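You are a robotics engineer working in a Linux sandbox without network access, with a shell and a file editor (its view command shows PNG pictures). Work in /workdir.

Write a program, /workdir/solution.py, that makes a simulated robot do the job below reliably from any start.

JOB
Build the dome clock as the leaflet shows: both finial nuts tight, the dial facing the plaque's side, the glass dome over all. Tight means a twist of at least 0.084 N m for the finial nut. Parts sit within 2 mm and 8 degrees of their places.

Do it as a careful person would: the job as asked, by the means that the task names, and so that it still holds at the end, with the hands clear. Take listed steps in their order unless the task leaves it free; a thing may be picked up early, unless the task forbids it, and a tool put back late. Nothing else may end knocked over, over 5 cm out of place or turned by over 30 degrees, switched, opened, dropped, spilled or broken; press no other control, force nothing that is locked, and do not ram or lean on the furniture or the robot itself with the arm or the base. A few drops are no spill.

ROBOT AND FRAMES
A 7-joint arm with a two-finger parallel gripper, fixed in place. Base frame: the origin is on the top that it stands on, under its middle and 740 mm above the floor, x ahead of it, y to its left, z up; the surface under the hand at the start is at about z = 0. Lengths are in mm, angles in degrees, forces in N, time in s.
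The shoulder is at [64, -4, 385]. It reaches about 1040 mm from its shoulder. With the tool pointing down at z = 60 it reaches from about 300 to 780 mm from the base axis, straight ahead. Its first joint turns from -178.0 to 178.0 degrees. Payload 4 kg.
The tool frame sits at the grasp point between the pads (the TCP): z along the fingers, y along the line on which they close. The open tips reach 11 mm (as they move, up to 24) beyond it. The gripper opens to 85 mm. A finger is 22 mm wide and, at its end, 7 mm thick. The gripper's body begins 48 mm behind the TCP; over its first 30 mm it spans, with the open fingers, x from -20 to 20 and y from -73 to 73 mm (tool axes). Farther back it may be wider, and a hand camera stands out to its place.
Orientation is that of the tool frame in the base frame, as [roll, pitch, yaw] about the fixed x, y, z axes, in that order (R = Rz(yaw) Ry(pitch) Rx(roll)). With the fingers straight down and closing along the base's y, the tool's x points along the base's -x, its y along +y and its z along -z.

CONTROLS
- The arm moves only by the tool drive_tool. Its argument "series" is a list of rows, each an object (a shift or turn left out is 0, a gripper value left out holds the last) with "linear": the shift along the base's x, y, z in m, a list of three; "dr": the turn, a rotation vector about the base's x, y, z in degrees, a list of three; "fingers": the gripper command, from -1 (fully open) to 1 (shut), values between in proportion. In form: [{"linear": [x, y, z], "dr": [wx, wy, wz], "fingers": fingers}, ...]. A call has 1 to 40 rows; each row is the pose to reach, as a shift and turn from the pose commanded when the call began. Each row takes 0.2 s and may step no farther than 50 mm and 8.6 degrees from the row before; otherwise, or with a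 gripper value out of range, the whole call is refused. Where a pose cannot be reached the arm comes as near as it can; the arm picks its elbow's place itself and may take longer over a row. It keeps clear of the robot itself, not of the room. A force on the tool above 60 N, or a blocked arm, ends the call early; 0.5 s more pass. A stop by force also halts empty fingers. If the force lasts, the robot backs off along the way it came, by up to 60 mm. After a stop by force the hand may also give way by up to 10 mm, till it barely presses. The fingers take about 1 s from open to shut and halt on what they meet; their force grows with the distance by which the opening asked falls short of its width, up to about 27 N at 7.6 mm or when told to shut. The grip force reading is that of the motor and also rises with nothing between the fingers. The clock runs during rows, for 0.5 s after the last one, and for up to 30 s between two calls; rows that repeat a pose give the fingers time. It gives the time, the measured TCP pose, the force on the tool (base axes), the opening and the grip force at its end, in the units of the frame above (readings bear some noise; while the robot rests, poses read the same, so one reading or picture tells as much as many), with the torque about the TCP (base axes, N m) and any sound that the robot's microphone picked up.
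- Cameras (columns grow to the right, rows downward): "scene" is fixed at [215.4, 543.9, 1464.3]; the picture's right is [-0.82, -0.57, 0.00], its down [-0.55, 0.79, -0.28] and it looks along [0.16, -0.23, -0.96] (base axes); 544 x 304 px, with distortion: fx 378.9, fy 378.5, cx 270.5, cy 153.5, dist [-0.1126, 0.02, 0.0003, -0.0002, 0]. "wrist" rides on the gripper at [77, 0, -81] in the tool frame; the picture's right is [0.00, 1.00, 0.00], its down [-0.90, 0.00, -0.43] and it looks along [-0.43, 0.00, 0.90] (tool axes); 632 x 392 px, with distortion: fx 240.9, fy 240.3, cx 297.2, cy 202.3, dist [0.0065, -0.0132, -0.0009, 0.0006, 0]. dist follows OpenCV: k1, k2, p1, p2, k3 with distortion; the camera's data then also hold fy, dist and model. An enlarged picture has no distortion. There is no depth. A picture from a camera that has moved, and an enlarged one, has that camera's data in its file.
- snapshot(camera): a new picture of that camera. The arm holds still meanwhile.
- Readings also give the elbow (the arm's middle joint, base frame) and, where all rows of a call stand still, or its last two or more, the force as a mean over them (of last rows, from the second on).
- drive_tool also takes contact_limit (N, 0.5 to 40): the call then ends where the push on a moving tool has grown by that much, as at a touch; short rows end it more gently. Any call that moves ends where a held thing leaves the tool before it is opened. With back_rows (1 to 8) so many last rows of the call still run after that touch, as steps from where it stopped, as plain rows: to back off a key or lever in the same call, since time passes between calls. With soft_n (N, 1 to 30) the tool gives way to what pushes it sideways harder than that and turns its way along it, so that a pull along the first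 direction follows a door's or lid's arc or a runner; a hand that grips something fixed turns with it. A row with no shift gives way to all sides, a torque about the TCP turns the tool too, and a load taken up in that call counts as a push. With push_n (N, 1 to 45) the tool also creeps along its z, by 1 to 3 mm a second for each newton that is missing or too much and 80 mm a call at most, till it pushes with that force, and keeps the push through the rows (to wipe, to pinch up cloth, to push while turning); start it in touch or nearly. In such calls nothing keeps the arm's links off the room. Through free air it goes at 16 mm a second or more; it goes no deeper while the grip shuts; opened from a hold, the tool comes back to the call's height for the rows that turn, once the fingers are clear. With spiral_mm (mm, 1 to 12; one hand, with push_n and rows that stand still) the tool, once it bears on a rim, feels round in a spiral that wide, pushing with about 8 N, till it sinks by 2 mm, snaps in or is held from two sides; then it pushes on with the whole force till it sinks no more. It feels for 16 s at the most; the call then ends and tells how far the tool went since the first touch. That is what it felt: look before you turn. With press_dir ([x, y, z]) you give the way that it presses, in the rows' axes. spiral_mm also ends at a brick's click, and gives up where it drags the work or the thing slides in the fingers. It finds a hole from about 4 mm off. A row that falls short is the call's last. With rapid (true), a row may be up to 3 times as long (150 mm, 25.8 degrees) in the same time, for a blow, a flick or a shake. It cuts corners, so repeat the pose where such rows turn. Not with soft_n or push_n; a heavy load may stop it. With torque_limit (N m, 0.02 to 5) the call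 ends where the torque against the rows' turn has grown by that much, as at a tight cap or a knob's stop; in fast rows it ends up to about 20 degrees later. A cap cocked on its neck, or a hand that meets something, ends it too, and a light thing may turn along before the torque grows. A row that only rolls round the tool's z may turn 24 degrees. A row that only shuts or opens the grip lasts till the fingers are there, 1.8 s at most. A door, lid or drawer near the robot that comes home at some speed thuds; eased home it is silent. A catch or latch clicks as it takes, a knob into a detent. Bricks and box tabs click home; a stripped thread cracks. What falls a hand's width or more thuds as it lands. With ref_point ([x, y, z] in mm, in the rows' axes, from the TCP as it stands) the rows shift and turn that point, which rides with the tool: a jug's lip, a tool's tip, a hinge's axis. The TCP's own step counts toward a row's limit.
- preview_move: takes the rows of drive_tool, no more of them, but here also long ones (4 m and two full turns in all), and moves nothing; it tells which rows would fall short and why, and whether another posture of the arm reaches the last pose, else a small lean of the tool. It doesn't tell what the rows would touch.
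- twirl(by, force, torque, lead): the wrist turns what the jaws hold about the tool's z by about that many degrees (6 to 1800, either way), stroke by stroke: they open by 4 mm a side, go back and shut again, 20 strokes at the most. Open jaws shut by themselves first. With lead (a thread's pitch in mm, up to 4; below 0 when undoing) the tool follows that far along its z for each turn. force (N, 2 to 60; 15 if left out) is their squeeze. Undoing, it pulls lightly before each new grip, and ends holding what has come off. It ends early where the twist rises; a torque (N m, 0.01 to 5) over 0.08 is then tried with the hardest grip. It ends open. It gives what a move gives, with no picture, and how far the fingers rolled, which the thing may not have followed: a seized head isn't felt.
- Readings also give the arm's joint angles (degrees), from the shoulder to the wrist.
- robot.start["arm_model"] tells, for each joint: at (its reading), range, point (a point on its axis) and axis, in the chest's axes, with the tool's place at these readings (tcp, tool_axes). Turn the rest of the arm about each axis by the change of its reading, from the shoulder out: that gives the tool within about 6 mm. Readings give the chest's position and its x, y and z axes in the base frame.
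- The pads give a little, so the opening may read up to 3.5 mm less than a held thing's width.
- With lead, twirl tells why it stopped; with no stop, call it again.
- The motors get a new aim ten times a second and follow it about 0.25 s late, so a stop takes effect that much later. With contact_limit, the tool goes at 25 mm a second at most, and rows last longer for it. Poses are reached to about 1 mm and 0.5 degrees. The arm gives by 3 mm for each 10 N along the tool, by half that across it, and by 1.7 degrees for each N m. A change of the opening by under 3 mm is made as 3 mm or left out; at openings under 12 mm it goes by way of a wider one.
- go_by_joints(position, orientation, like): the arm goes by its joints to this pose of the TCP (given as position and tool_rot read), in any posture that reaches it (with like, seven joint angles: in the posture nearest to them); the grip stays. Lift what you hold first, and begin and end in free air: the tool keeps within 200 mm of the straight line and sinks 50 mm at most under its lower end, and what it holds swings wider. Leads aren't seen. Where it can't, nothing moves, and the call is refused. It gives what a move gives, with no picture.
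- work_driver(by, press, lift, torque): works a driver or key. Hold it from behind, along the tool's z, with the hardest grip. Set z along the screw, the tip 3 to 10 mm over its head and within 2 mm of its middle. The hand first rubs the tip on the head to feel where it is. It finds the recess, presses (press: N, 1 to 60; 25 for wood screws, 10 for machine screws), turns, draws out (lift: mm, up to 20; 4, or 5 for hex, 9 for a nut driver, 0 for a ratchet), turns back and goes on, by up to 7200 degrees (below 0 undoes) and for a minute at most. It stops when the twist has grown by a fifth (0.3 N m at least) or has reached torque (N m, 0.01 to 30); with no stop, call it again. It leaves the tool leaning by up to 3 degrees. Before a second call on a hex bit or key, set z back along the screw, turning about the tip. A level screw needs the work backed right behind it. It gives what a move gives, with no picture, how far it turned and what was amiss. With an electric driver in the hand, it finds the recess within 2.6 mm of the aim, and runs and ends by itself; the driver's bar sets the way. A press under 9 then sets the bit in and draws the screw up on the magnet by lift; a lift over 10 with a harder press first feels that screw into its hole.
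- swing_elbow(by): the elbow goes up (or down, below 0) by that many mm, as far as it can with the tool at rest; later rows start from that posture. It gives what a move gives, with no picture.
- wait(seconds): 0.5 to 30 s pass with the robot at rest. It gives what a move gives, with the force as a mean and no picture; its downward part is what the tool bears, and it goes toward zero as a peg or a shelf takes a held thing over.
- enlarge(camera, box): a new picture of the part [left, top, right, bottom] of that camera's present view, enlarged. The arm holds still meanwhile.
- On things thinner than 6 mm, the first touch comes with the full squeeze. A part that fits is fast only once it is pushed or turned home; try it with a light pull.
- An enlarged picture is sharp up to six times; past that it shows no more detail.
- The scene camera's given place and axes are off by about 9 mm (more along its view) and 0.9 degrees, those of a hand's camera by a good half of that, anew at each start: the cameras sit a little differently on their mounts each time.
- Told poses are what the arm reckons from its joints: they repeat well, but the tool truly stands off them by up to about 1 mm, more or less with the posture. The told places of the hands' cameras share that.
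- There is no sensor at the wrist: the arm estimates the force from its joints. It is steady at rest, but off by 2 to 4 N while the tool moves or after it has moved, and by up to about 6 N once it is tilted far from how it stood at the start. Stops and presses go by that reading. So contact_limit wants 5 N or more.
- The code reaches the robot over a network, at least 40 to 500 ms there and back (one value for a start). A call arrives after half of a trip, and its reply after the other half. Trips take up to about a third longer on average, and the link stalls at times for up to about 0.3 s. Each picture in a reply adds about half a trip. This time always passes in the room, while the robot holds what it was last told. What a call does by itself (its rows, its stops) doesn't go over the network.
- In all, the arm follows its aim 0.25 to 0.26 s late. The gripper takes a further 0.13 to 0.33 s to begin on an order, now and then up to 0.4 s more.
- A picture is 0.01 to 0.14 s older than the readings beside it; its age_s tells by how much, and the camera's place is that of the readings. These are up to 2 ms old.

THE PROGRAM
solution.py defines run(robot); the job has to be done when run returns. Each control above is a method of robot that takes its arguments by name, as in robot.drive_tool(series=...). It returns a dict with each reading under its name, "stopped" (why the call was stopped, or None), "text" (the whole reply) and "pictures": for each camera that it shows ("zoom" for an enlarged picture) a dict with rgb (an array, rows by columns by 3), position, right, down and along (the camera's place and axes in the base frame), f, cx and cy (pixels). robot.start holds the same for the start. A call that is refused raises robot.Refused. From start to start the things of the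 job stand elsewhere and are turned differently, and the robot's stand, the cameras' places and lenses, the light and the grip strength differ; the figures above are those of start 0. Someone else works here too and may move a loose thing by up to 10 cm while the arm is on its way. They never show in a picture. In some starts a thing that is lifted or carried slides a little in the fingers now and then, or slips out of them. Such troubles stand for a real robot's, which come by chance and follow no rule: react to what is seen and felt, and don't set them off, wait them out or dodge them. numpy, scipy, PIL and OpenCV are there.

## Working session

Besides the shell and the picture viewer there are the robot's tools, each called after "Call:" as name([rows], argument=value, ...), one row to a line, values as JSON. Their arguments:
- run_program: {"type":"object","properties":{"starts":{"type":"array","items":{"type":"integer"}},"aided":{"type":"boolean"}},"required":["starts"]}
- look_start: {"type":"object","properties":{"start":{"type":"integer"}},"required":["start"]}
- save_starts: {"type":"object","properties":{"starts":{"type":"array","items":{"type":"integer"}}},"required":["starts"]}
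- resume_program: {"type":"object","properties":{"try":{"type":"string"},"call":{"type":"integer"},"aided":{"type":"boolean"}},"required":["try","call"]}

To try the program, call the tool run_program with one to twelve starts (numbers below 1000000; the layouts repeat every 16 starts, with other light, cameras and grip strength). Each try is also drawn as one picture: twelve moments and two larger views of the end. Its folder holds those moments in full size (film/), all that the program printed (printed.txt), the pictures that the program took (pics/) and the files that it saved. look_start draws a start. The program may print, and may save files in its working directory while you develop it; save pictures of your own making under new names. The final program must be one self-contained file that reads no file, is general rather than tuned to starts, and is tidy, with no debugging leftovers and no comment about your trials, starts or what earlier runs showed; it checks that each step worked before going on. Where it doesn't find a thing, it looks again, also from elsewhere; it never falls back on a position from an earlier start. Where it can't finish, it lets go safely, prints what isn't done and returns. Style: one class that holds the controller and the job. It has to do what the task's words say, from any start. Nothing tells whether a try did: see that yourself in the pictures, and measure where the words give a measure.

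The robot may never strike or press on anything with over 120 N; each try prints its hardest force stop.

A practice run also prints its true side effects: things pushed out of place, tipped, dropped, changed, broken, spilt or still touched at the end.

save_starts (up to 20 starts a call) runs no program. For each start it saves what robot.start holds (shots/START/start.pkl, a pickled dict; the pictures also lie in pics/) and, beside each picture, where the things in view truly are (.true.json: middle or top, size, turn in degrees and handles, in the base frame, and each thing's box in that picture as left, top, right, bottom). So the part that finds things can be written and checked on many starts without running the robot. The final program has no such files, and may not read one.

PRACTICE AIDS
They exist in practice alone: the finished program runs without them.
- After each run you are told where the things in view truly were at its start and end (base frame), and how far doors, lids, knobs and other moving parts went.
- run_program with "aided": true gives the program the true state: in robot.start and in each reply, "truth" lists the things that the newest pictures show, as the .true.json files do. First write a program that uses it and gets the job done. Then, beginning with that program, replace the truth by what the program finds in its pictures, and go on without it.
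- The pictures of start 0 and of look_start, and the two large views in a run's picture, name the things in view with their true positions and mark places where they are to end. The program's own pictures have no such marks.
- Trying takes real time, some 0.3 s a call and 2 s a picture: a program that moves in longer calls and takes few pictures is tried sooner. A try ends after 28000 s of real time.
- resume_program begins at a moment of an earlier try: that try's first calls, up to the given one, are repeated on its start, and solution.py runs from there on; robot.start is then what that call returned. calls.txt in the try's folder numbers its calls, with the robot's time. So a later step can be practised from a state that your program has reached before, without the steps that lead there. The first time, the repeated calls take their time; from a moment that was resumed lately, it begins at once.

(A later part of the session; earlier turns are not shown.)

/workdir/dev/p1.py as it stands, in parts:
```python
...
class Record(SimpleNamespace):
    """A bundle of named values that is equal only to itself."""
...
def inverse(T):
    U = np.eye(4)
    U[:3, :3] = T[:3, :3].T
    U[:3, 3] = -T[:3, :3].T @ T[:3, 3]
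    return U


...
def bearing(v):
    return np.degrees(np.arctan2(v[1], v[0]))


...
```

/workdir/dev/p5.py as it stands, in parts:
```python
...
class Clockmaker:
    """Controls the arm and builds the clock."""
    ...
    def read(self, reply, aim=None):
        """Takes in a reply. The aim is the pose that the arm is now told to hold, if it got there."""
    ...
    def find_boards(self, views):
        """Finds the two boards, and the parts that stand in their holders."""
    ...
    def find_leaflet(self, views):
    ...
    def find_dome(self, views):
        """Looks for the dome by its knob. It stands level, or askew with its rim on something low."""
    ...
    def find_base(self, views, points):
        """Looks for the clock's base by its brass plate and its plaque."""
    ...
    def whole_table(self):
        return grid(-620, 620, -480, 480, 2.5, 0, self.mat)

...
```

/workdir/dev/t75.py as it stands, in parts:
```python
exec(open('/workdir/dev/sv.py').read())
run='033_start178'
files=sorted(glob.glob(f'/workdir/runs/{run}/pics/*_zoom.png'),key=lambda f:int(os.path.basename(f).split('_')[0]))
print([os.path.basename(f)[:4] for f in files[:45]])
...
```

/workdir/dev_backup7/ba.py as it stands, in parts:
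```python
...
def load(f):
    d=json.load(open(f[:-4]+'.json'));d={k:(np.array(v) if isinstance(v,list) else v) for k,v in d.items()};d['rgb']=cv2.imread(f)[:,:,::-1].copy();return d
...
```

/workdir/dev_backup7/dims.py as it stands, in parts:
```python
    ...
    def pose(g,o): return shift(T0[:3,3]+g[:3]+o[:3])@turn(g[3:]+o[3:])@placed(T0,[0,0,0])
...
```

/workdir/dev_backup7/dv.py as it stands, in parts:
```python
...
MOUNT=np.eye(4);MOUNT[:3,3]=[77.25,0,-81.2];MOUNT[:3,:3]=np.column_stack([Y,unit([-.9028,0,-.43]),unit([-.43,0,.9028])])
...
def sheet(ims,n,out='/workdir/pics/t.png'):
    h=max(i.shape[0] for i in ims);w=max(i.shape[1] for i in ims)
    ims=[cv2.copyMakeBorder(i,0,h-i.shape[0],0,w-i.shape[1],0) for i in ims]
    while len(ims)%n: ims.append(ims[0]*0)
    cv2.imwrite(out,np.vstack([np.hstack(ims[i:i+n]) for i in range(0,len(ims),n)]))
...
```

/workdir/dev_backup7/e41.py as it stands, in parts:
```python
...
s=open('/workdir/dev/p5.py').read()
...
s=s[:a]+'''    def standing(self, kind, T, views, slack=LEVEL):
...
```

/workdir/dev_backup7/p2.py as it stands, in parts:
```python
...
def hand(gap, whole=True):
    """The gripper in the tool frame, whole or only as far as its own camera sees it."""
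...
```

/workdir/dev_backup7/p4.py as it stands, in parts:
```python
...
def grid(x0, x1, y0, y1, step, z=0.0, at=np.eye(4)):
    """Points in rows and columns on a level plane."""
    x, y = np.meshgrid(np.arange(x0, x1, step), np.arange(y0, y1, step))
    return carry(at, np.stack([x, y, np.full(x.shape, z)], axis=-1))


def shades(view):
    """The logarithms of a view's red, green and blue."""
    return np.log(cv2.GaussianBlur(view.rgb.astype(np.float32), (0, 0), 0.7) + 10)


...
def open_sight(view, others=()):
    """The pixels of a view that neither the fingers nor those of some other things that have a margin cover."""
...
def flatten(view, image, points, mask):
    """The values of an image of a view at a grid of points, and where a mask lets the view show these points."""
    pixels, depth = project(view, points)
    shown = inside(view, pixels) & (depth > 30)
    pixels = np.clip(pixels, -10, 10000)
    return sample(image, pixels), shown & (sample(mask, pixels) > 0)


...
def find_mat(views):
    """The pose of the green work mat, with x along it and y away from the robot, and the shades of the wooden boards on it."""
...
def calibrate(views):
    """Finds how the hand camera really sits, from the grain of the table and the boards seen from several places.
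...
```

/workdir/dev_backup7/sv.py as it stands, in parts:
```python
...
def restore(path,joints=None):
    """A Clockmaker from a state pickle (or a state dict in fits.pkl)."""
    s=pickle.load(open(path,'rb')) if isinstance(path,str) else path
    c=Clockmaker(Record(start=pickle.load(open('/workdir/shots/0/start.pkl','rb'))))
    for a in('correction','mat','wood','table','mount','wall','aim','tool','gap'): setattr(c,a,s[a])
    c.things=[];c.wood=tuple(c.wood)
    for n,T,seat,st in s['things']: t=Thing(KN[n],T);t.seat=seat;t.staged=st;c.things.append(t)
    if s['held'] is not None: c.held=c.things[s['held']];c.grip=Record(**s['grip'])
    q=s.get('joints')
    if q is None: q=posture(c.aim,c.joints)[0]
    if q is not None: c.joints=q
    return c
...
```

View /workdir/pics/t.png

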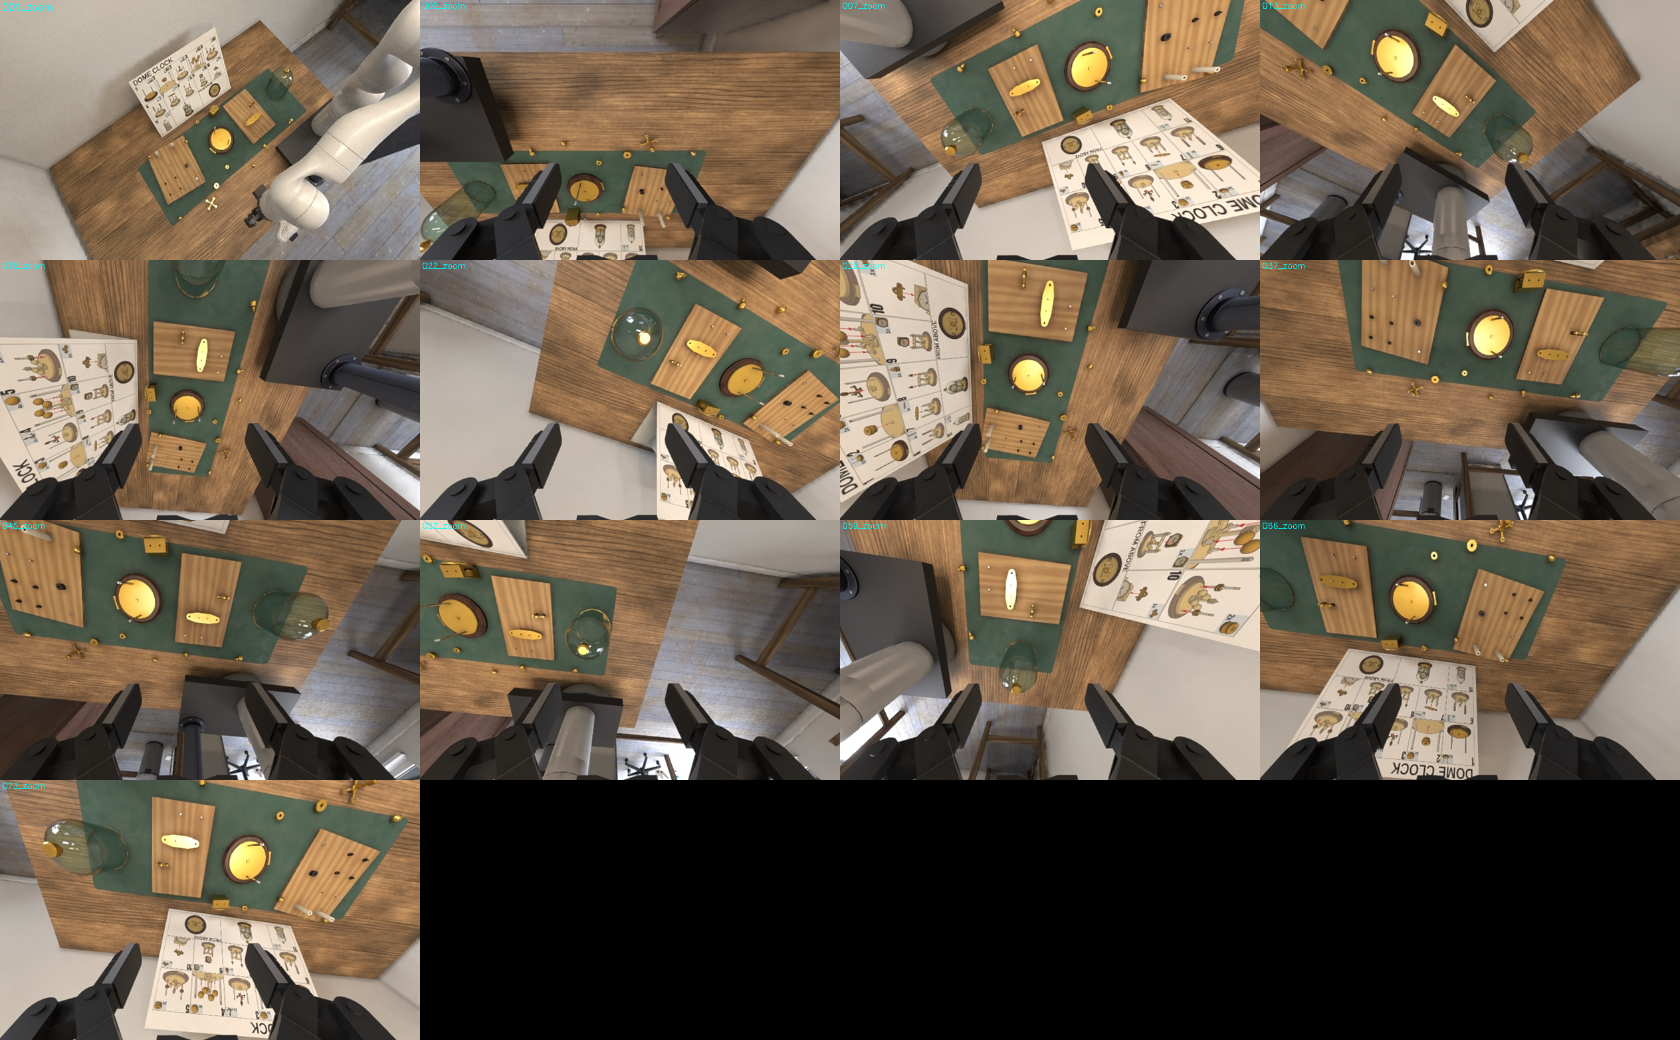

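```bash
cd /workdir && cat > dev/rp.py <<'E'
exec(open('/workdir/dev/sv.py').read())
def zooms(run,n=37):
    files=sorted(glob.glob(f'/workdir/runs/{run}/pics/*_zoom.png'),key=lambda f:int(os.path.basename(f).split('_')[0]))
    V=[load(f) for f in files[:n]]
    for v in V[1:]: v.blockers=[(hand(85,False),v.told@inverse(MOUNT),.8)]
    return V
def replay(run,steps=9):
    V=zooms(run);c=Clockmaker(Record(start=pickle.load(open('/workdir/shots/0/start.pkl','rb'))))
    c.first=find_mat(V[:2])[0]
    c.mat,c.wood=find_mat(V[:5]);views=V[2:]
    if steps<1: return c,V
    c.correction,spots=calibrate(views);c.spots=spots
    c.table=np.percentile((spots-c.mat[:2,3])@c.mat[:2,:2],[.3,99.7],axis=0)
    for v in views: v.pose=v.told@c.correction
    c.find_leaflet(views)
    if steps<2: return c,V
    c.find_base(views,c.whole_table());c.find_boards(views);c.find_dome(views)
    return c,V
E
cat > dev/t76.py <<'E'
exec(open('/workdir/dev/rp.py').read())
c,V=replay('033_start178')
print('first',c.first[:3,3],bearing(c.first[:3,0]));print('mat',c.mat[:3,3],bearing(c.mat[:3,0]),c.wood,'table',c.table,'wall',c.wall)
for t in c.things: print(t.kind.name,t.pose[:3,3],round(bearing(t.pose[:3,0])))
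points = grid(-300, 1100, -700, 1000, 5.0);views=V[:5]
layers = [flatten(view, cv2.GaussianBlur(shades(view), (0, 0), 1.2), points, open_sight(view)) for view in views]
g=[np.where(shown, np.minimum(s[..., 1] - s[..., 0], 2 * (s[..., 1] - s[..., 2]) + 0.25), -1) for s, shown in layers]
green=np.max(g,0);thr=np.sort(green, axis=None)[-1000] - 0.12;print(thr)
ims=[np.where(sh[...,None],np.exp(s)-10,0).clip(0,255).astype('u1')[...,::-1].copy() for s,sh in layers]
for im,x in zip(ims,g): im[x>thr]=(0,0,255)
m=cv2.morphologyEx((green>thr).astype('u1'), cv2.MORPH_OPEN, np.ones((4, 4), np.uint8))
sheet([cv2.resize(i,None,fx=1.5,fy=1.5) for i in ims+[np.dstack([m*255]*3)]],3)
E
python3 dev/t76.py
```

```text
first [314.76 192.2    0.  ] -81.35306835174562
mat [320.26 192.12   0.  ] -82.1644744873047 (np.float32(5.1390104), np.float32(4.8696012), np.float32(4.4719195)) table [[-672.91 -347.95]
 [ 419.6   371.63]] wall 411.62966903757734
stand [0. 0. 0.] 0
leaflet [483.8  376.45  -0.  ] -91
base [306.46 370.     0.07] -166
pendulum board [313.93 166.84   0.01] 91
movement board [330.62 591.85   0.01] 82
glass dome [327.14  -8.51   0.  ] -83
0.068348296
```

View /workdir/pics/t.png

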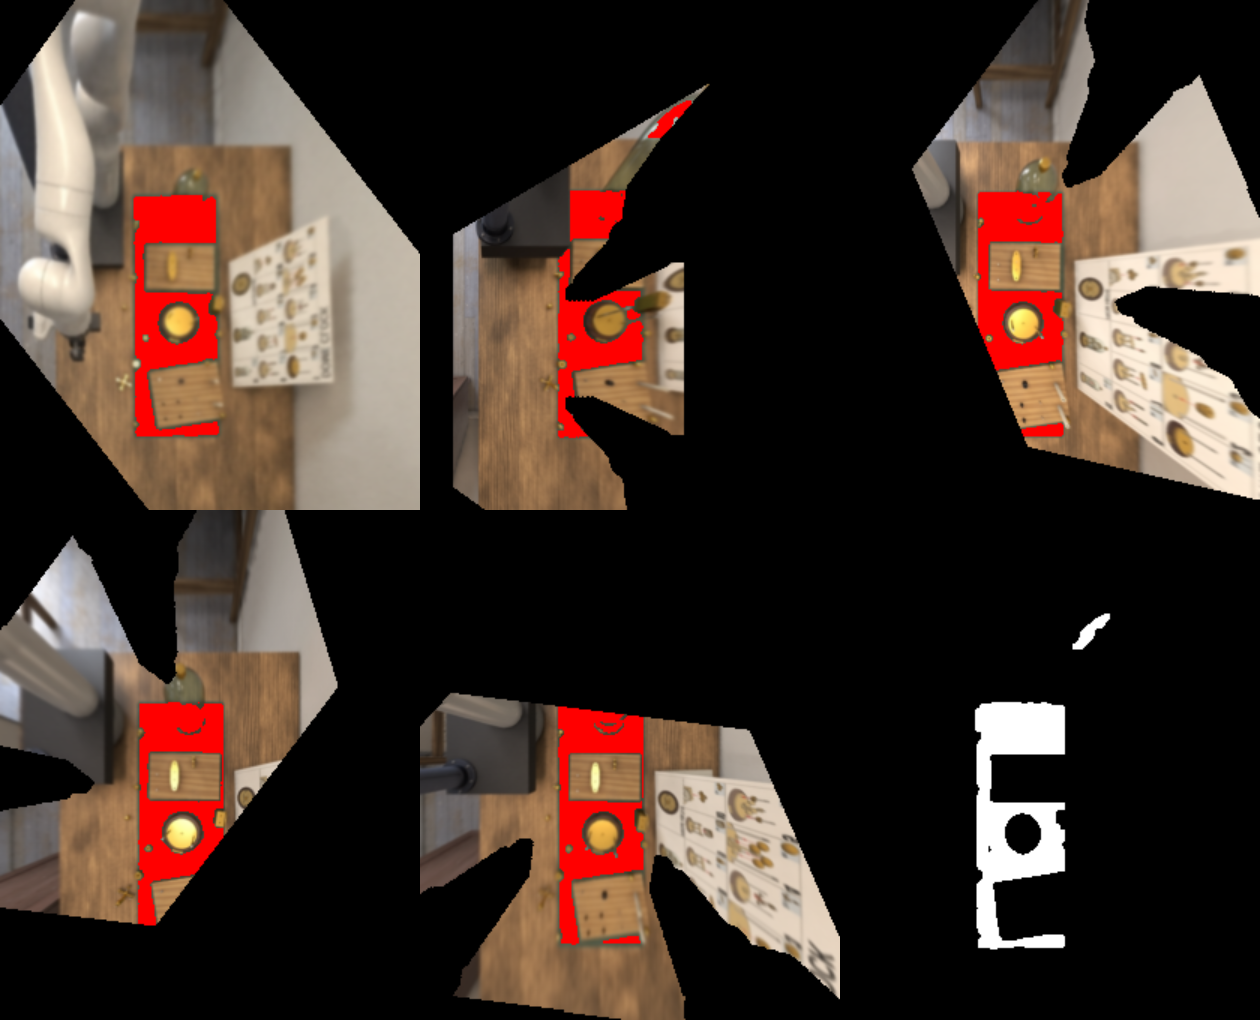

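```bash
cd /workdir && ls && wc -l dev/p*.py solution.py && grep -n "def find_mat" -A60 dev/p4.py
```

```text
__pycache__
dev
dev_backup1
dev_backup2
dev_backup3
dev_backup4
dev_backup5
dev_backup6
dev_backup7
pics
prod_v1.py
runs
shots
show_truth.py
solution.py
start0
   215 dev/p1.py
   233 dev/p2.py
   139 dev/p3.py
   268 dev/p4.py
    98 dev/p4b.py
   571 dev/p5.py
   323 dev/p6.py
   195 dev/p7.py
   118 dev/patch.py
    27 dev/patch_stock.py
    13 dev/patch_survey.py
  2045 solution.py
  4245 total
71:def find_mat(views):
72-    """The pose of the green work mat, with x along it and y away from the robot, and the shades of the wooden boards on it."""
73-    points = grid(-300, 1100, -700, 1000, 5.0)
74-    layers = [flatten(view, cv2.GaussianBlur(shades(view), (0, 0), 1.2), points, open_sight(view)) for view in views]
75-    green = np.max([np.where(shown, np.minimum(s[..., 1] - s[..., 0], 2 * (s[..., 1] - s[..., 2]) + 0.25), -1)
76-                    for s, shown in layers], axis=0)
77-    mask = (green > np.sort(green, axis=None)[-1000] - 0.12).astype(np.uint8)
78-    mask = cv2.morphologyEx(mask, cv2.MORPH_OPEN, np.ones((4, 4), np.uint8))
79-    if not mask.any():
80-        raise Trouble("the work mat is not in sight")
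81-    centre, size, direction = cv2.minAreaRect(points[mask > 0][:, :2].astype(np.float32))
82-    mat = shift(*centre, 0) @ turn(Z, direction + 90 * (size[0] < size[1]))
83-    mat = mat @ turn(Z, 180 * (mat[:3, 1] @ mat[:3, 3] < 0))
84-    boards = (mask == 0) & np.all(np.abs(carry(inverse(mat), points)) < [300, 110, 1], axis=-1)
85-    return mat, tuple(np.median(np.concatenate([s[shown & boards] for s, shown in layers[1:]]), axis=0))
86-
87-
88-def on_level(poses, sights, height=0.0):
89-    """Where sight lines, each given in its own camera's frame, meet a level plane."""
90-    lines = np.einsum("nij,nj->ni", poses[:, :3, :3], sights)
91-    return poses[:, :2, 3] + lines[:, :2] * ((height - poses[:, 2, 3]) / lines[:, 2])[:, None]
92-
93-
94-def landmarks(views):
95-    """Spots that two views from different places both show, as the told poses and the sight lines of both."""
96-    sift = cv2.SIFT_create(1000, contrastThreshold=0.01, enable_precise_upscale=True)
97-    marks, pairs = [], []
98-    for view in views:
99-        points, looks = sift.detectAndCompute(cv2.cvtColor(view.rgb, cv2.COLOR_RGB2GRAY), open_sight(view))
100-        if len(points) > 20:
101-            sights = rays(view, [point.pt for point in points]) @ view.pose[:3, :3]
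102-            poses = np.tile(view.told, (len(points), 1, 1))
103-            marks.append(Record(looks=looks, sights=sights, poses=poses, places=on_level(poses, sights)))
104-    for a, b in combinations(marks, 2):
105-        near = (cdist(a.places, b.places) < 35).astype(np.uint8)
106-        if np.abs(a.poses[0] - b.poses[0]).max() > 5 and near.sum() > 500:
107-            choices = [m for m in cv2.BFMatcher().knnMatch(a.looks, b.looks, 2, near) if len(m) == 2]
108-            sure = [(m.queryIdx, m.trainIdx) for m, rival in choices if m.distance < min(0.7 * rival.distance, 250)]
109-            if len(sure) > 5:
110-                i, j = np.transpose(sure)
111-                pairs.append((a.poses[i], a.sights[i], b.poses[j], b.sights[j]))
112-    if not pairs:
113-        raise Trouble("the hand camera could not be calibrated")
114-    return [np.concatenate(column) for column in zip(*pairs)]
115-
116-
117-def calibrate(views):
118-    """Finds how the hand camera really sits, from the grain of the table and the boards seen from several places.
119-
120-    Returns the correction of the camera's told pose and the places at which the table was recognised.
121-    """
122-    poses, sights, other_poses, other_sights = landmarks(views)
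123-
124-    def gaps(error, height):
125-        correction = shift(error[:3]) @ turn(error[3:])
126-        return on_level(poses @ correction, sights, height) - on_level(other_poses @ correction, other_sights, height)
127-
128-    def settle(error, widths, heights):
129-        for width in widths:
130-            misses = np.linalg.norm([gaps(error, height) for height in heights], axis=2)
131-            height, weight = np.take(heights, misses.argmin(axis=0)), 1 / (1 + (misses.min(axis=0) / width) ** 2)
```

```bash
cd /workdir && cat dev/p5.py
```

```text
# ------------------------------------------------------------------------------------ the worker

SEEN, LIKELY, SURE = 0.22, 0.31, 0.35  # shares of the edges of a model that have to be confirmed
EMPTY = 1.0
MARGIN = 12.0
LOOSE_TOP, ALL_TOP = 84.0, 292.0
SIGHT = unit([-0.57, 0, 0.82])
TORQUES, STROKE, PITCH = [0.125] * 17 + [0.105] * 13, 150, 0.8
DOME_ENTRY = 6.1
LEVEL = (30, 30, 0.05, 0.02, 0.02, 15)


class Thing:
    """Something on the table. Its seat is its pose on the clock's base, once it has been put there."""

    def __init__(self, kind, pose):
        self.kind, self.pose, self.seat = kind, pose, None
        self.staged = False


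class Clockmaker:
    """Controls the arm and builds the clock."""

    def __init__(self, robot):
        self.robot = robot
        self.held = self.grip = None
        self.read(robot.start)
        self.lenses = robot.start["pictures"]
        self.lens = self.lenses["wrist"]
        self.mount = inverse(self.tool) @ camera_pose(self.lens)
        self.mounts = []
        self.correction = self.mat = np.eye(4)
        self.table, self.wall = np.array([-np.inf, np.inf]), np.inf
        self.things = [Thing(STAND, np.eye(4))]
        self.floor = 0.0
        self.lost, self.shunned = [], []
        self.balks = 0
        self.dice = np.random.default_rng(1)

    # ------------------------------------------------------------------------------- moving

    def read(self, reply, aim=None):
        """Takes in a reply. The aim is the pose that the arm is now told to hold, if it got there."""
        self.tool = shift(reply["position"])
        self.tool[:3, :3] = Rotation.from_euler("xyz", reply["tool_rot"], degrees=True).as_matrix()
        self.gap = reply["finger_gap"]
        self.joints = np.array(reply["joint angles"], float)
        self.force = np.array(reply["contact_force"], float)
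        stopped = reply.get("stopped")
        if aim is not None and not stopped and np.linalg.norm(aim[:3, 3] - self.tool[:3, 3]) > 5:
            stopped = "it fell short"
        if stopped and aim is not None:
            self.shunned.append(aim)
        self.aim = self.tool if stopped or aim is None else aim
        thing = self.held
        if thing and (stopped or self.gap > EMPTY):
            thing.pose = self.tool @ self.grip.hold
        if thing and self.gap <= EMPTY:
            self.held = self.grip = None
            self.lose(thing)
            raise Trouble(f"the {thing.kind.name} slipped out of the fingers")
        return stopped

    def glide(self, goal, step=25.0, **options):
        """Moves the tool along a straight line. Returns why it was stopped, if it was."""
        way, rotation = goal[:3, 3] - self.aim[:3, 3], twist(self.aim, goal)
        count = min(38, int(max(np.linalg.norm(way) / step, np.linalg.norm(rotation) / 6)) + 1)
        shares = np.minimum(np.arange(1, count + 3) / count, 1)
        rows = [{"linear": (way * s / 1000).tolist(), "dr": (rotation * s).tolist()} for s in shares]
        return self.read(self.robot.drive_tool(series=rows, **options), goal)

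    def lower(self, goal, step):
        """Glides until the tool touches something. The force reading is rough, so a touch has to be felt twice."""
        return self.glide(goal, step, contact_limit=7) and self.glide(goal, step, contact_limit=7)

    def misgivings(self, T):
        """A cost for a pose of the tool that is like those which it has failed to get to."""
        return 40 * sum(np.linalg.norm((T - U)[:2, 3]) < 30 and np.abs(T - U)[:3, :3].max() < 0.3 for U in self.shunned)

    def rise(self, height, step=25.0):
        self.check(self.glide(shift(Z * height) @ self.aim, step))

    def withdraw(self):
        """Rises until the fingers can open and shut freely."""
        cloud = self.obstacles()
        start = self.stand_off(self.aim, cloud)
        for height in range(0, 240, 15):
            if all(self.clear(shift(Z * height) @ start, gap, cloud, grip=self.grip, leeway=np.inf) for gap in (10, 50, 85)):
                break
        if start is not self.aim:
            self.glide(start)
        if height:
            self.glide(shift(Z * height) @ self.aim)

    def open_to(self, gap):
        if abs(gap - self.gap) > 1.5:
            self.read(self.robot.drive_tool(series=[{"fingers": float(np.clip(1 - gap / 42.5, -1, 1))}]), self.aim)

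    def obstacles(self, but=()):
        """Points on everything that the hand has to keep clear of."""
        return np.concatenate([carry(thing.pose, thing.kind.shape.cloud) for thing in self.things
                               if thing is not self.held and thing not in but])

    def over_table(self, points, margin):
        """Which points lie over the known part of the table, grown by a margin, and short of the wall behind it."""
        local = carry(inverse(self.mat), points)[..., :2]
        return np.all((local > self.table[0] - margin) & (local < self.table[1] + margin), axis=-1) & (local[..., 1] < self.wall)

    def bodies(self, tool, gap, grip):
        """The model, the pose and the corners of the hand, and of the held thing if its grip is given."""
        bodies = [(hand(round(gap)), tool)] + ([(self.held.kind.shape, tool @ grip.hold)] if grip else [])
        return [(shape, T, carry(T, shape.corners)) for shape, T in bodies]

    def overstep(self, corners):
        """How far some points stick out of the room that the hand may use."""
        local = carry(inverse(self.mat), corners)[:, :2]
        off_table = np.maximum(self.table[0] - local, local - self.table[1]).max() - 100
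        near_arm = np.minimum(85 - np.linalg.norm((corners - SHOULDER)[:, :2], axis=1), corners[:, 2] - 90).max()
        return max(off_table, near_arm, local[:, 1].max() - self.wall, self.floor - corners[:, 2].min())

    def clear(self, tool, gap, cloud, margin=MARGIN, below=MARGIN, grip=None, leeway=0.0):
        """Whether the hand, and the held thing if its grip is given, can come straight down to a pose."""
        return not any(np.any(corners[:, 2] - below < self.support(corners, 2)) or self.overstep(corners) > leeway
                       or touches(shape, T, cloud, margin, below) for shape, T, corners in self.bodies(tool, gap, grip))

    def stand_off(self, T, cloud):
        """Where to rise from a pose or to come down to it: at the pose itself or, close to the robot, farther out."""
        out = (T[:3, 3] - SHOULDER) * [1, 1, 0]
        for _ in range(int(190 - np.linalg.norm(out)) // 10 if T[2, 3] < 150 else 0):
            farther = shift(10 * unit(out) + 4 * Z) @ T
            if not self.clear(farther, self.gap, cloud, 1, 1, self.grip, np.inf):
                break
            T = farther
        return T

    def station(self, joints, tool):
        """A pose that the arm may pass on its way, with the joint angles there."""
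        overstep = max(self.overstep(corners) for _, _, corners in self.bodies(tool, self.gap, self.grip))
        return Record(joints=joints, tool=tool, overstep=overstep)

    def lifts(self, T, joints, cloud):
        """The clear stations straight above a pose, as high as the arm rises with ease."""
        stations, allowed = [], np.maximum(excess(joints) + 2, -3)
        for height in np.arange(0, max(520 - T[2, 3], 1), 25):
            above = shift(Z * height) @ T
            joints, previous = nudged(joints, above), joints
            strain = np.max(excess(joints) - allowed)
            awkward = strain > 0 or np.abs(joints - previous).max() > 25 or joints[5] * previous[5] < 25
            if strain > 8 or awkward and stations and stations[-1].overstep <= 0:
                break
            if self.clear(above, self.gap, cloud, grip=self.grip, leeway=np.inf):
                stations.append(self.station(joints, above))
        least = min((station.overstep for station in stations), default=0)
        return [station for station in stations if station.overstep <= max(least + 3, 0)]

    def passage(self, a, b, cloud, margin=MARGIN):
        """Whether the arm stays clear while its joints go straight from one station to another."""
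        leeway = max(a.overstep, b.overstep, -5) + 5
        count = np.abs(b.joints - a.joints).max() / 3 + np.linalg.norm(b.tool[:3, 3] - a.tool[:3, 3]) / 12
        for share in np.arange(1, count + 2) * 0.618034 % 1:
            elbow, wrist, tool = limbs(a.joints + share * (b.joints - a.joints))
            if not (self.clear(tool, self.gap, cloud, margin, margin, self.grip, leeway) and passes(elbow, wrist, cloud)):
                return False
        return True

    def direct(self, ups, downs, cloud):
        """The lowest pair of stations, one out of each of two lists, with a clear passage between them."""
        for level in sorted(station.tool[2, 3] for station in ups + downs):
            pair = [next((s for s in stations if s.tool[2, 3] >= level), stations[-1]) for stations in (ups, downs)]
            if self.passage(*pair, cloud):
                return pair

    def detour(self, ups, downs, cloud):
        """A clear way from one of some stations to one of some others, by stations picked at random."""
        def apart(a, b):
            return np.linalg.norm(a.joints - b.joints)

        vias = []
        for first, second, elbow, lean, last in self.dice.uniform([-120, -20, 45, -15, -160], [80, 45, 125, 50, 160], (250, 5)):
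            joints = np.array([first, second, 0, elbow, 0, 180 - second - elbow - lean, last])
            tool = limbs(joints)[2]
            if excess(joints).max() < 0 and self.clear(tool, self.gap, cloud, grip=self.grip):
                vias.append(self.station(joints, tool))
        trees = [[[station] for station in stations[::-3]] for stations in (ups, downs)]
        for via in sorted(vias, key=lambda via: apart(via, ups[-1]) + apart(via, downs[-1])):
            links = [next((way + [via] for way in sorted(tree, key=lambda way: apart(way[-1], via))[:4]
                           if self.passage(way[-1], via, cloud)), None) for tree in trees]
            if all(links):
                return links[0] + links[1][-2::-1]
            for tree, link in zip(trees, links):
                tree += [link] if link else []

    def follow(self, start, way, cloud):
        """Rises by way of a pose to the first of some stations and passes the others. Tells whether the arm complied."""
        for T in (start, way[0].tool):
            stopped = np.linalg.norm(T[:3, 3] - self.aim[:3, 3]) > 1.5 and self.glide(T)
            if stopped:
                self.check("force" in stopped and stopped)
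                return False
        way = [self.station(nudged(self.joints, self.aim), self.aim)] + way[1:]
        if not self.passage(way[0], way[1], cloud, MARGIN - 4):
            return False
        for joints in np.concatenate([legs(a.joints, b.joints) for a, b in zip(way, way[1:])]):
            tool = limbs(joints)[2]
            orientation = Rotation.from_matrix(tool[:3, :3]).as_euler("xyz", degrees=True)
            try:
                reply = self.robot.go_by_joints(position=tool[:3, 3].tolist(), orientation=orientation.tolist(),
                                                like=joints.tolist())
            except self.robot.Refused:
                return False
            self.check(self.read(reply, tool))
        return True

    def work_free(self, cloud):
        """Glides a little towards the middle of the arm's reach, from where more ways are open to it."""
        def unease(T):
            return abs(np.linalg.norm((T[:3, 3] - SHOULDER)[:2]) - 450) + abs(T[2, 3] - 300) / 2 + 2 * angle(T[:3, 2], -Z)

        ends, leeway = [self.aim], max(self.station(self.joints, self.aim).overstep, 0)
        for step, spin in self.dice.normal(0, [[6], [1.2]], (60, 2, 3)):
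            line = (placed(turn(k * spin) @ self.aim, self.aim[:3, 3] + k * step) for k in range(1, 11))
            ends += takewhile(lambda T: self.clear(T, self.gap, cloud, 5, 5, self.grip, leeway), line)
        self.lower(min(ends, key=unease), 10)

    def travel(self, goal):
        """Goes up, across and down to a pose, clear of everything that is known."""
        cloud = self.obstacles()
        end = self.stand_off(goal, cloud)
        for setbacks in range(6):
            self.balks += 1
            if self.balks % 4 == 0:
                self.work_free(cloud)
            start, joints = self.stand_off(self.aim, cloud), posture(end, self.joints)[0]
            ups = self.lifts(start, self.joints, cloud)[:1 if setbacks % 2 else None]
            downs = [] if joints is None else self.lifts(end, joints, cloud)
            way = ups and downs and (setbacks < 2 and self.direct(ups, downs, cloud) or self.detour(ups, downs, cloud))
            if way and self.follow(start, way, cloud):
                self.balks = 0
                for T in [goal] if end is goal else [end, goal]:
                    self.check(self.glide(T))
                return
            if not way and not setbacks % 2:
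                break
        self.shunned.append(goal)
        raise NoWay("there is no clear way for the arm")

    def reach(self, goal):
        """Travels to a pose if there is a clear way to it, and tells whether there was."""
        try:
            self.travel(goal)
        except NoWay:
            return False
        return True

    def check(self, stopped):
        if stopped:
            raise Bump(f"a move was stopped: {stopped}")

    # ------------------------------------------------------------------------------ looking

    def picture(self, box=None, camera="wrist"):
        """An undistorted view of a box of a camera's picture, or of all of it."""
        height, width = self.lenses[camera]["rgb"].shape[:2]
        box = [0, 0, width, height] if box is None else [int(v) for v in box]
        shot = self.robot.enlarge(camera=camera, box=box)["pictures"]["zoom"]
        told = camera_pose(shot)
        on_hand = camera == "wrist"
        if on_hand:
            self.mounts.append(inverse(self.tool) @ told)
            self.tool = told @ inverse(self.mount)
        return Record(rgb=np.asarray(shot["rgb"]), told=told, pose=told @ self.correction if on_hand else told,
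                      f=shot["f"], centre=np.array([shot["cx"], shot["cy"]]),
                      blockers=[(hand(round(self.gap), False), self.tool, 0.8)] if on_hand else [])

    def close_up(self, place, size):
        """An enlarged view of what lies within some distance of a place."""
        lens = Record(pose=self.tool @ self.mount @ self.correction, f=self.lens["f"],
                      centre=np.array([self.lens["cx"], self.lens["cy"]]))
        pixel, depth = project(lens, place)
        whole = np.array(self.lens["rgb"].shape[1::-1])
        half = whole * np.clip(size * lens.f / depth / whole[1], 1 / 12, 1 / 2)
        pixel = np.clip(pixel, half, whole - half)
        return self.picture(np.r_[pixel - half, pixel + half])

    def look(self, place, size, count, slant, distance, but=(), seen=()):
< truncated lines 288-310 >
... self.reach(T):
                        views.append(self.close_up(place, size))
                    else:
                        failures += 1
                    break
        return views

    def overlook(self, place, towards, height=340):
        """Takes the hand high over a place, or as near to that as it comes with ease. Tells whether it got there."""
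        out = (np.asarray(place) - SHOULDER) * [1, 1, 0]
        place = SHOULDER * [1, 1, 0] + unit(out) * np.clip(np.linalg.norm(out), 310, 620) + Z * height
        poses = [pointing(towards + extra, 0, place) for extra in (0, 15, -15, 30, -30)]
        poses.sort(key=lambda T: posture(T, self.joints)[1] + angle(T[:3, 0], heading(towards)) / 2)
        return any(self.reach(T) for T in poses)

    def survey(self):
        """Pictures of the whole work place from above everything on it."""
        stations = [(x, -50 * s, 90 * s) for s in SIDES for x in (-260, 0, 260)] + [(-100, 0, 0), (100, 0, 180)]
        stations = [(carry(self.mat, [x, y, 0]), bearing(self.mat[:3, 0]) + towards) for x, y, towards in stations]
        stations.sort(key=lambda station: wrap(station[1] - bearing(station[0] - SHOULDER)))
        views, aside = [], self.dice.uniform(-25, 25, 3) * [1, 1, 0]
        self.floor = ALL_TOP
        for place, towards in stations:
            if self.overlook(place + aside, towards):
                views += [self.picture(box) for box in self.tiles()]
        self.floor = 0.0
        return views

    def get_bearings(self):
        """Finds the work mat, surveys the table and calibrates the hand camera. Returns the views of the survey."""
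        self.floor = ALL_TOP
        self.open_to(85)
        wide = [self.picture(camera="scene"), self.picture()]
        away = shift(SHOULDER) @ turn(Z, min(MAST - 15 - self.joints[0], 0)) @ shift(-SHOULDER)
        self.glide(shift(Z * (360 - self.aim[2, 3])) @ away @ self.aim)
        centre = find_mat(wide)[0][:3, 3]
        for extra in (120, 0, -120):
            self.overlook(centre, bearing(centre - SHOULDER) + extra, 360)
            wide.append(self.picture())
        self.mat, self.wood = find_mat(wide)
        views = wide[2:] + self.survey()
        mount = np.mean(self.mounts[:4] + self.mounts[4::4], axis=0)
        self.mount = frame(mount[:3, 0], mount[:3, 2], mount[:3, 3])
        self.correction, spots = calibrate(views)
        self.table = np.percentile((spots - self.mat[:2, 3]) @ self.mat[:2, :2], [0.3, 99.7], axis=0)
        for view in views:
            view.pose = view.told @ self.correction
        self.sight_fingers(views[6::4])
        return views

    def sight_fingers(self, views):
        """Refines the hand camera's calibration by where some views show the wide open fingers."""
        camera = self.mount @ self.correction
        fits = [fit(TIPS, np.eye(4), [Record(rgb=view.rgb, f=view.f, centre=view.centre, pose=camera, blockers=[])],
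                    (), (2, 1.2, 0.7, 0.35, 0.2), (3, 3, 3, 0.01, 0.01, 0.01), count=400) for view in views]
        offsets = [T[:3, 3] * [1, 0, 1] for T, share, _ in fits if share > 0.4]
        if len(offsets) > 2:
            self.correction = inverse(self.mount) @ shift(-np.median(offsets, axis=0)) @ camera

    def tiles(self):
        """The whole picture of the hand camera, and three boxes that show its clear part twice as large."""
        height, width = self.lens["rgb"].shape[:2]
        corners = [(0, 0.08 * height), (0.45 * width, 0.08 * height), (0.22 * width, 0.4 * height)]
        return [None] + [(x, y, x + width / 2, y + height / 2) for x, y in corners]

    # ------------------------------------------------------------------------ knowing the place

    def others(self, *but):
        """The known things that may hide something, as models, poses and margins."""
        return [(thing.kind.shape, thing.pose, -0.5 if thing.kind in BOARDS else 1.0) for thing in self.things
                if thing is not self.held and thing not in but]

    def support(self, points, margin=0.0):
        """The height of what things would lie on at some points: the table, a board or the plate of the clock's base."""
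        height = np.zeros(np.shape(points)[:-1])
        for thing in self.things:
            if thing.kind is BASE:
                height[np.linalg.norm((points - thing.pose[:3, 3])[..., :2], axis=-1) < 47 + margin] = PLATE_TOP
            if thing.kind in BOARDS:
                local = np.abs(carry(inverse(thing.pose), points)[..., :2])
                height[np.all(local < thing.kind.shape.hulls[0].high[:2] + margin, axis=-1)] = BOARD_TOP
        return height

    def the(self, kind):
        """The one thing of a kind."""
        for thing in self.things:
            if thing.kind is kind:
                return thing
        raise Trouble(f"the {kind.name} has not been found")

    def clock(self):
        """The base and the parts that are seated on it."""
        return [thing for thing in self.things if thing.seat is not None]

    def missing(self):
        """The kinds of the parts whose places aren't known, one for each part."""
        kinds = [BASE] + [kind for kind, _ in STEPS]
        for thing in self.things:
            if thing.kind in kinds:
                kinds.remove(thing.kind)
        return kinds

    def standing(self, kind, T, views, slack=LEVEL):
        """The pose of a thing that stands near pose T, with the share and the length of its edges that views confirm."""
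        views = best_views(views, carry(T, kind.shape.middle), self.others())
        pose, share, length = fit(kind.shape, T, views, self.others(), (6, 3, 1.5, 0.8), slack, count=300)
        return Record(kind=kind, pose=pose, share=share, length=length)

    def find_boards(self, views):
        """Finds the two boards, and the parts that stand in their holders."""
        points = grid(-420, 421, -138, 139, 3.0, BOARD_TOP, self.mat)
        scores = consensus(views, "wood", self.wood, points, self.others())
        for kind in BOARDS:
            a, b = kind.shape.hulls[0].high[:2]
            guesses = patches(scores, points, lambda x, y: np.maximum(abs(x) - a, abs(y) - b), 10, range(-90, 90, 4))
            boards = [self.standing(kind, T @ turn(Z, spin), views) for T in guesses for spin in (0, 180)]
            for board in boards:
                board.parts = [self.standing(part, board.pose @ at, views) for owner, part, at in HOLDERS if owner is kind]
            board = max(boards, key=lambda board: board.share + np.mean([part.share for part in board.parts]))
            self.things.append(Thing(kind, board.pose))
            for part in board.parts:
                self.admit(part, SEEN)
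            scores[self.support(points) > 0] = -1

    def find_leaflet(self, views):
        points = grid(-520, 520, -480, 480, 3.0, 0, self.mat)
        scores = consensus(views, "paper", self.wood, points, self.others())
        guesses = patches(scores, points, lambda x, y: np.maximum(abs(x) - 212, np.where(y < 20, -y, 99)), 20,
                          range(-40, 41, 2))
        pose = max((self.standing(LEAFLET, T, views) for T in guesses), key=lambda found: found.share).pose
        self.things.append(Thing(LEAFLET, pose))
        self.wall = carry(inverse(self.mat) @ pose, LEAFLET.shape.corners)[:, 1].max()
        self.table[1, 1] = self.wall - 40

    def find_dome(self, views):
        """Looks for the dome by its knob. It stands level, or askew with its rim on something low."""
        knob, points = DOME.holds[0][0], self.whole_table()
        scores = consensus(views, "brass", self.wood, points + knob, self.others())
        scores[~self.over_table(points, 40)] = -1
        options = []
        for T in patches(scores, points, lambda x, y: np.hypot(x, y) - 11, 10, [0]):
            options += [self.standing(DOME, shift(Z * height) @ T, views) for height in (0, BOARD_TOP)]
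            for degrees in range(0, 360, 45):
                askew = shift(knob + 9 * Z) @ T @ turn(heading(degrees), 7) @ shift(-knob)
                found = self.standing(DOME, askew, views, (30, 30, 10, 5, 5, 0.1))
                options += [found] * int(angle(found.pose[:3, 2], Z) > 2)
        self.admit(max((found for found in options if found.length > 150), key=lambda found: found.share, default=None), SEEN)

    def find_dome_again(self):
        """Looks whether the dome has been moved."""
        dome, views = self.the(DOME), self.survey()
        self.things.remove(dome)
        self.find_dome(views)
        self.things += [dome] * (DOME in self.missing())

    def find_base(self, views, points):
        """Looks for the clock's base by its brass plate and its plaque."""
        points = points + Z * PLATE_TOP
        scores = consensus(views, "brass", self.wood, points, self.others())
        for T in patches(scores, points, lambda x, y: np.hypot(x, y) - 48, 12, [0]):
            middle = self.standing(BASE, T, views).pose[:3, 3]
            ring = np.array([[middle + 63 * heading(degrees) + 8 * Z for degrees in range(360)]])
            plaque = ndimage.uniform_filter1d(consensus(views, "brass", self.wood, ring)[0], 33, mode="wrap").argmax()
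            found = self.standing(BASE, shift(middle) @ turn(Z, plaque + 90), views)
            if found.length > 150 and self.admit(found, SEEN):
                self.things[-1].seat = np.eye(4)
                return

    def find_clock(self):
        """Finds the base again after it has been moved, with all that is on it."""
        base, clock = self.the(BASE), self.clock()
        self.floor = 50 + max(-lowest(thing.kind.shape, OVER @ thing.pose) for thing in clock)
        views = self.look(base.pose[:3, 3], 190, 4, 22, 450, but=self.things)
        self.floor = 0.0
        rest = [thing for thing in self.things if thing not in clock]
        self.things = list(rest)
        self.find_base(views, grid(-200, 200, -200, 200, 2.5, 0, base.pose))
        found, self.things = self.clock(), rest + clock
        if found:
            self.note(base, found[0].pose)

    def blobs(self, views, points, colour):
        """Where the views agree on a colour that no known thing explains, as middles and areas, largest first."""
        scores = consensus(views, colour, self.wood, points + (7 + self.support(points))[..., None] * Z, self.others())
        scores[~self.over_table(points, 15)] = -1
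        labels, count = ndimage.label(ndimage.gaussian_filter(scores, 0.8) > -0.3)
        cell = np.linalg.norm(points[0, 1] - points[0, 0]) ** 2
        found = [(points[labels == label].mean(axis=0), np.sum(labels == label) * cell) for label in range(1, count + 1)
                 if scores[labels == label].max() > 0]
        return sorted((blob for blob in found if blob[1] > 45), key=lambda blob: -blob[1])

    def admit(self, found, enough):
        """Notes a thing that has been recognised, if enough of its edges were seen, and returns it."""
        if found and found.share > enough:
            kind, pose = found.kind, found.pose
            middle = carry(pose, kind.shape.middle)
            if kind in (BALL, PLINTH, COLUMN) and pose[2, 2] < 0:
                pose = pose @ shift(2 * kind.shape.middle) @ OVER
            if kind is CREST and abs(pose[2, 1]) > 0.995:
                pose = shift(middle) @ swing(pose[:3, 1], Z * pose[2, 1]) @ shift(-middle) @ pose
            self.things.append(Thing(kind, pose))
            return self.things[-1]

    def identify(self, spot, kinds):
        """Looks closely at a spot and notes which of some kinds of thing is there."""
        size, others = 8 + 1.3 * max(kind.shape.radius for kind in kinds), self.others()
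        views = self.look(spot + (0.4 * size + self.support(spot)) * Z, size, 3, 40, 215)
        if len(views) > 1:
            guesses = [found for kind, height in product(kinds, {float(self.support(spot, 12 * s)) for s in SIDES})
                       for found in by_colour(kind, spot + Z * height, views, others, self.wood)]
            holders = [(kind, self.the(board).pose @ at) for board, kind, at in HOLDERS if kind in kinds]
            hints = [(kind, T) for kind, T in holders if np.linalg.norm(T[:3, 3] - spot) < 40]
            return self.admit(recognise(guesses, hints, views, others), LIKELY)

    def scan_clock(self):
        """Looks for a missing part on the flat tops of the clock, against which it shows only by its edges."""
        base = self.the(BASE)
        tops = [(thing.pose, hull.high) for thing in self.clock() if thing.kind in (BASE, PLATFORM, MOVEMENT)
                for hull in thing.kind.shape.hulls if min(hull.high[:2]) > 10]
        spots = [carry(T, corner * [x / 2, y / 2, 1]) for T, corner in tops for x, y in product(SIDES, SIDES)]
        middle = np.mean(spots, axis=0) + 10 * Z
        views = self.look(middle, 50 + middle[2] / 2, 6, 35, 200 + middle[2], but=self.clock())
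        if len(views) > 2:
            guesses = [found for kind in dict.fromkeys(self.missing()) if kind is not DOME for spot in spots
                       for found in by_edges(kind, spot, views, self.others(base))]
            self.admit(recognise(guesses, [], views, self.others()), SURE)

    def scan(self, views, points):
        """Looks for the missing parts wherever the views show something new, within a grid of points on the table."""
        if BASE in self.missing():
            self.find_base(views, points)
        if DOME in self.missing():
            self.find_dome(views)
        if {BASE, DOME} & set(self.missing()):
            return  # the hand has to stay high until the tall things are known
        empty = [np.full(3, np.inf)]
        self.floor = LOOSE_TOP
        for colour in ["brass"] * 3 + ["ivory"]:
            if any(kind.colour == colour for kind in self.missing()):
                for spot, area in self.blobs(views, points, colour)[:20]:
                    kinds = [kind for kind in dict.fromkeys(self.missing()) if kind not in (BASE, DOME)
                             and kind.colour == colour and (kind is COLUMN or 0.33 * kind.shape.radius ** 2 < area)]
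                    if kinds and cdist([spot], empty).min() > 5 and not self.identify(spot, kinds):
                        empty.append(spot)
        self.floor = 0.0

    def whole_table(self):
        return grid(-620, 620, -480, 480, 2.5, 0, self.mat)

    def take_stock(self):
        """Finds everything on the table, with further surveys if something is missing."""
        if len(self.things) == 1:
            views = self.get_bearings()
            self.find_leaflet(views)
            self.find_base(views, self.whole_table())
            self.find_boards(views)
            self.scan(views, self.whole_table())
        for _ in range(2):
            if self.missing():
                self.scan(self.survey(), self.whole_table())
        if {BASE, DOME} & set(self.missing()):
            raise Trouble("the base and the dome have not both been found")
```

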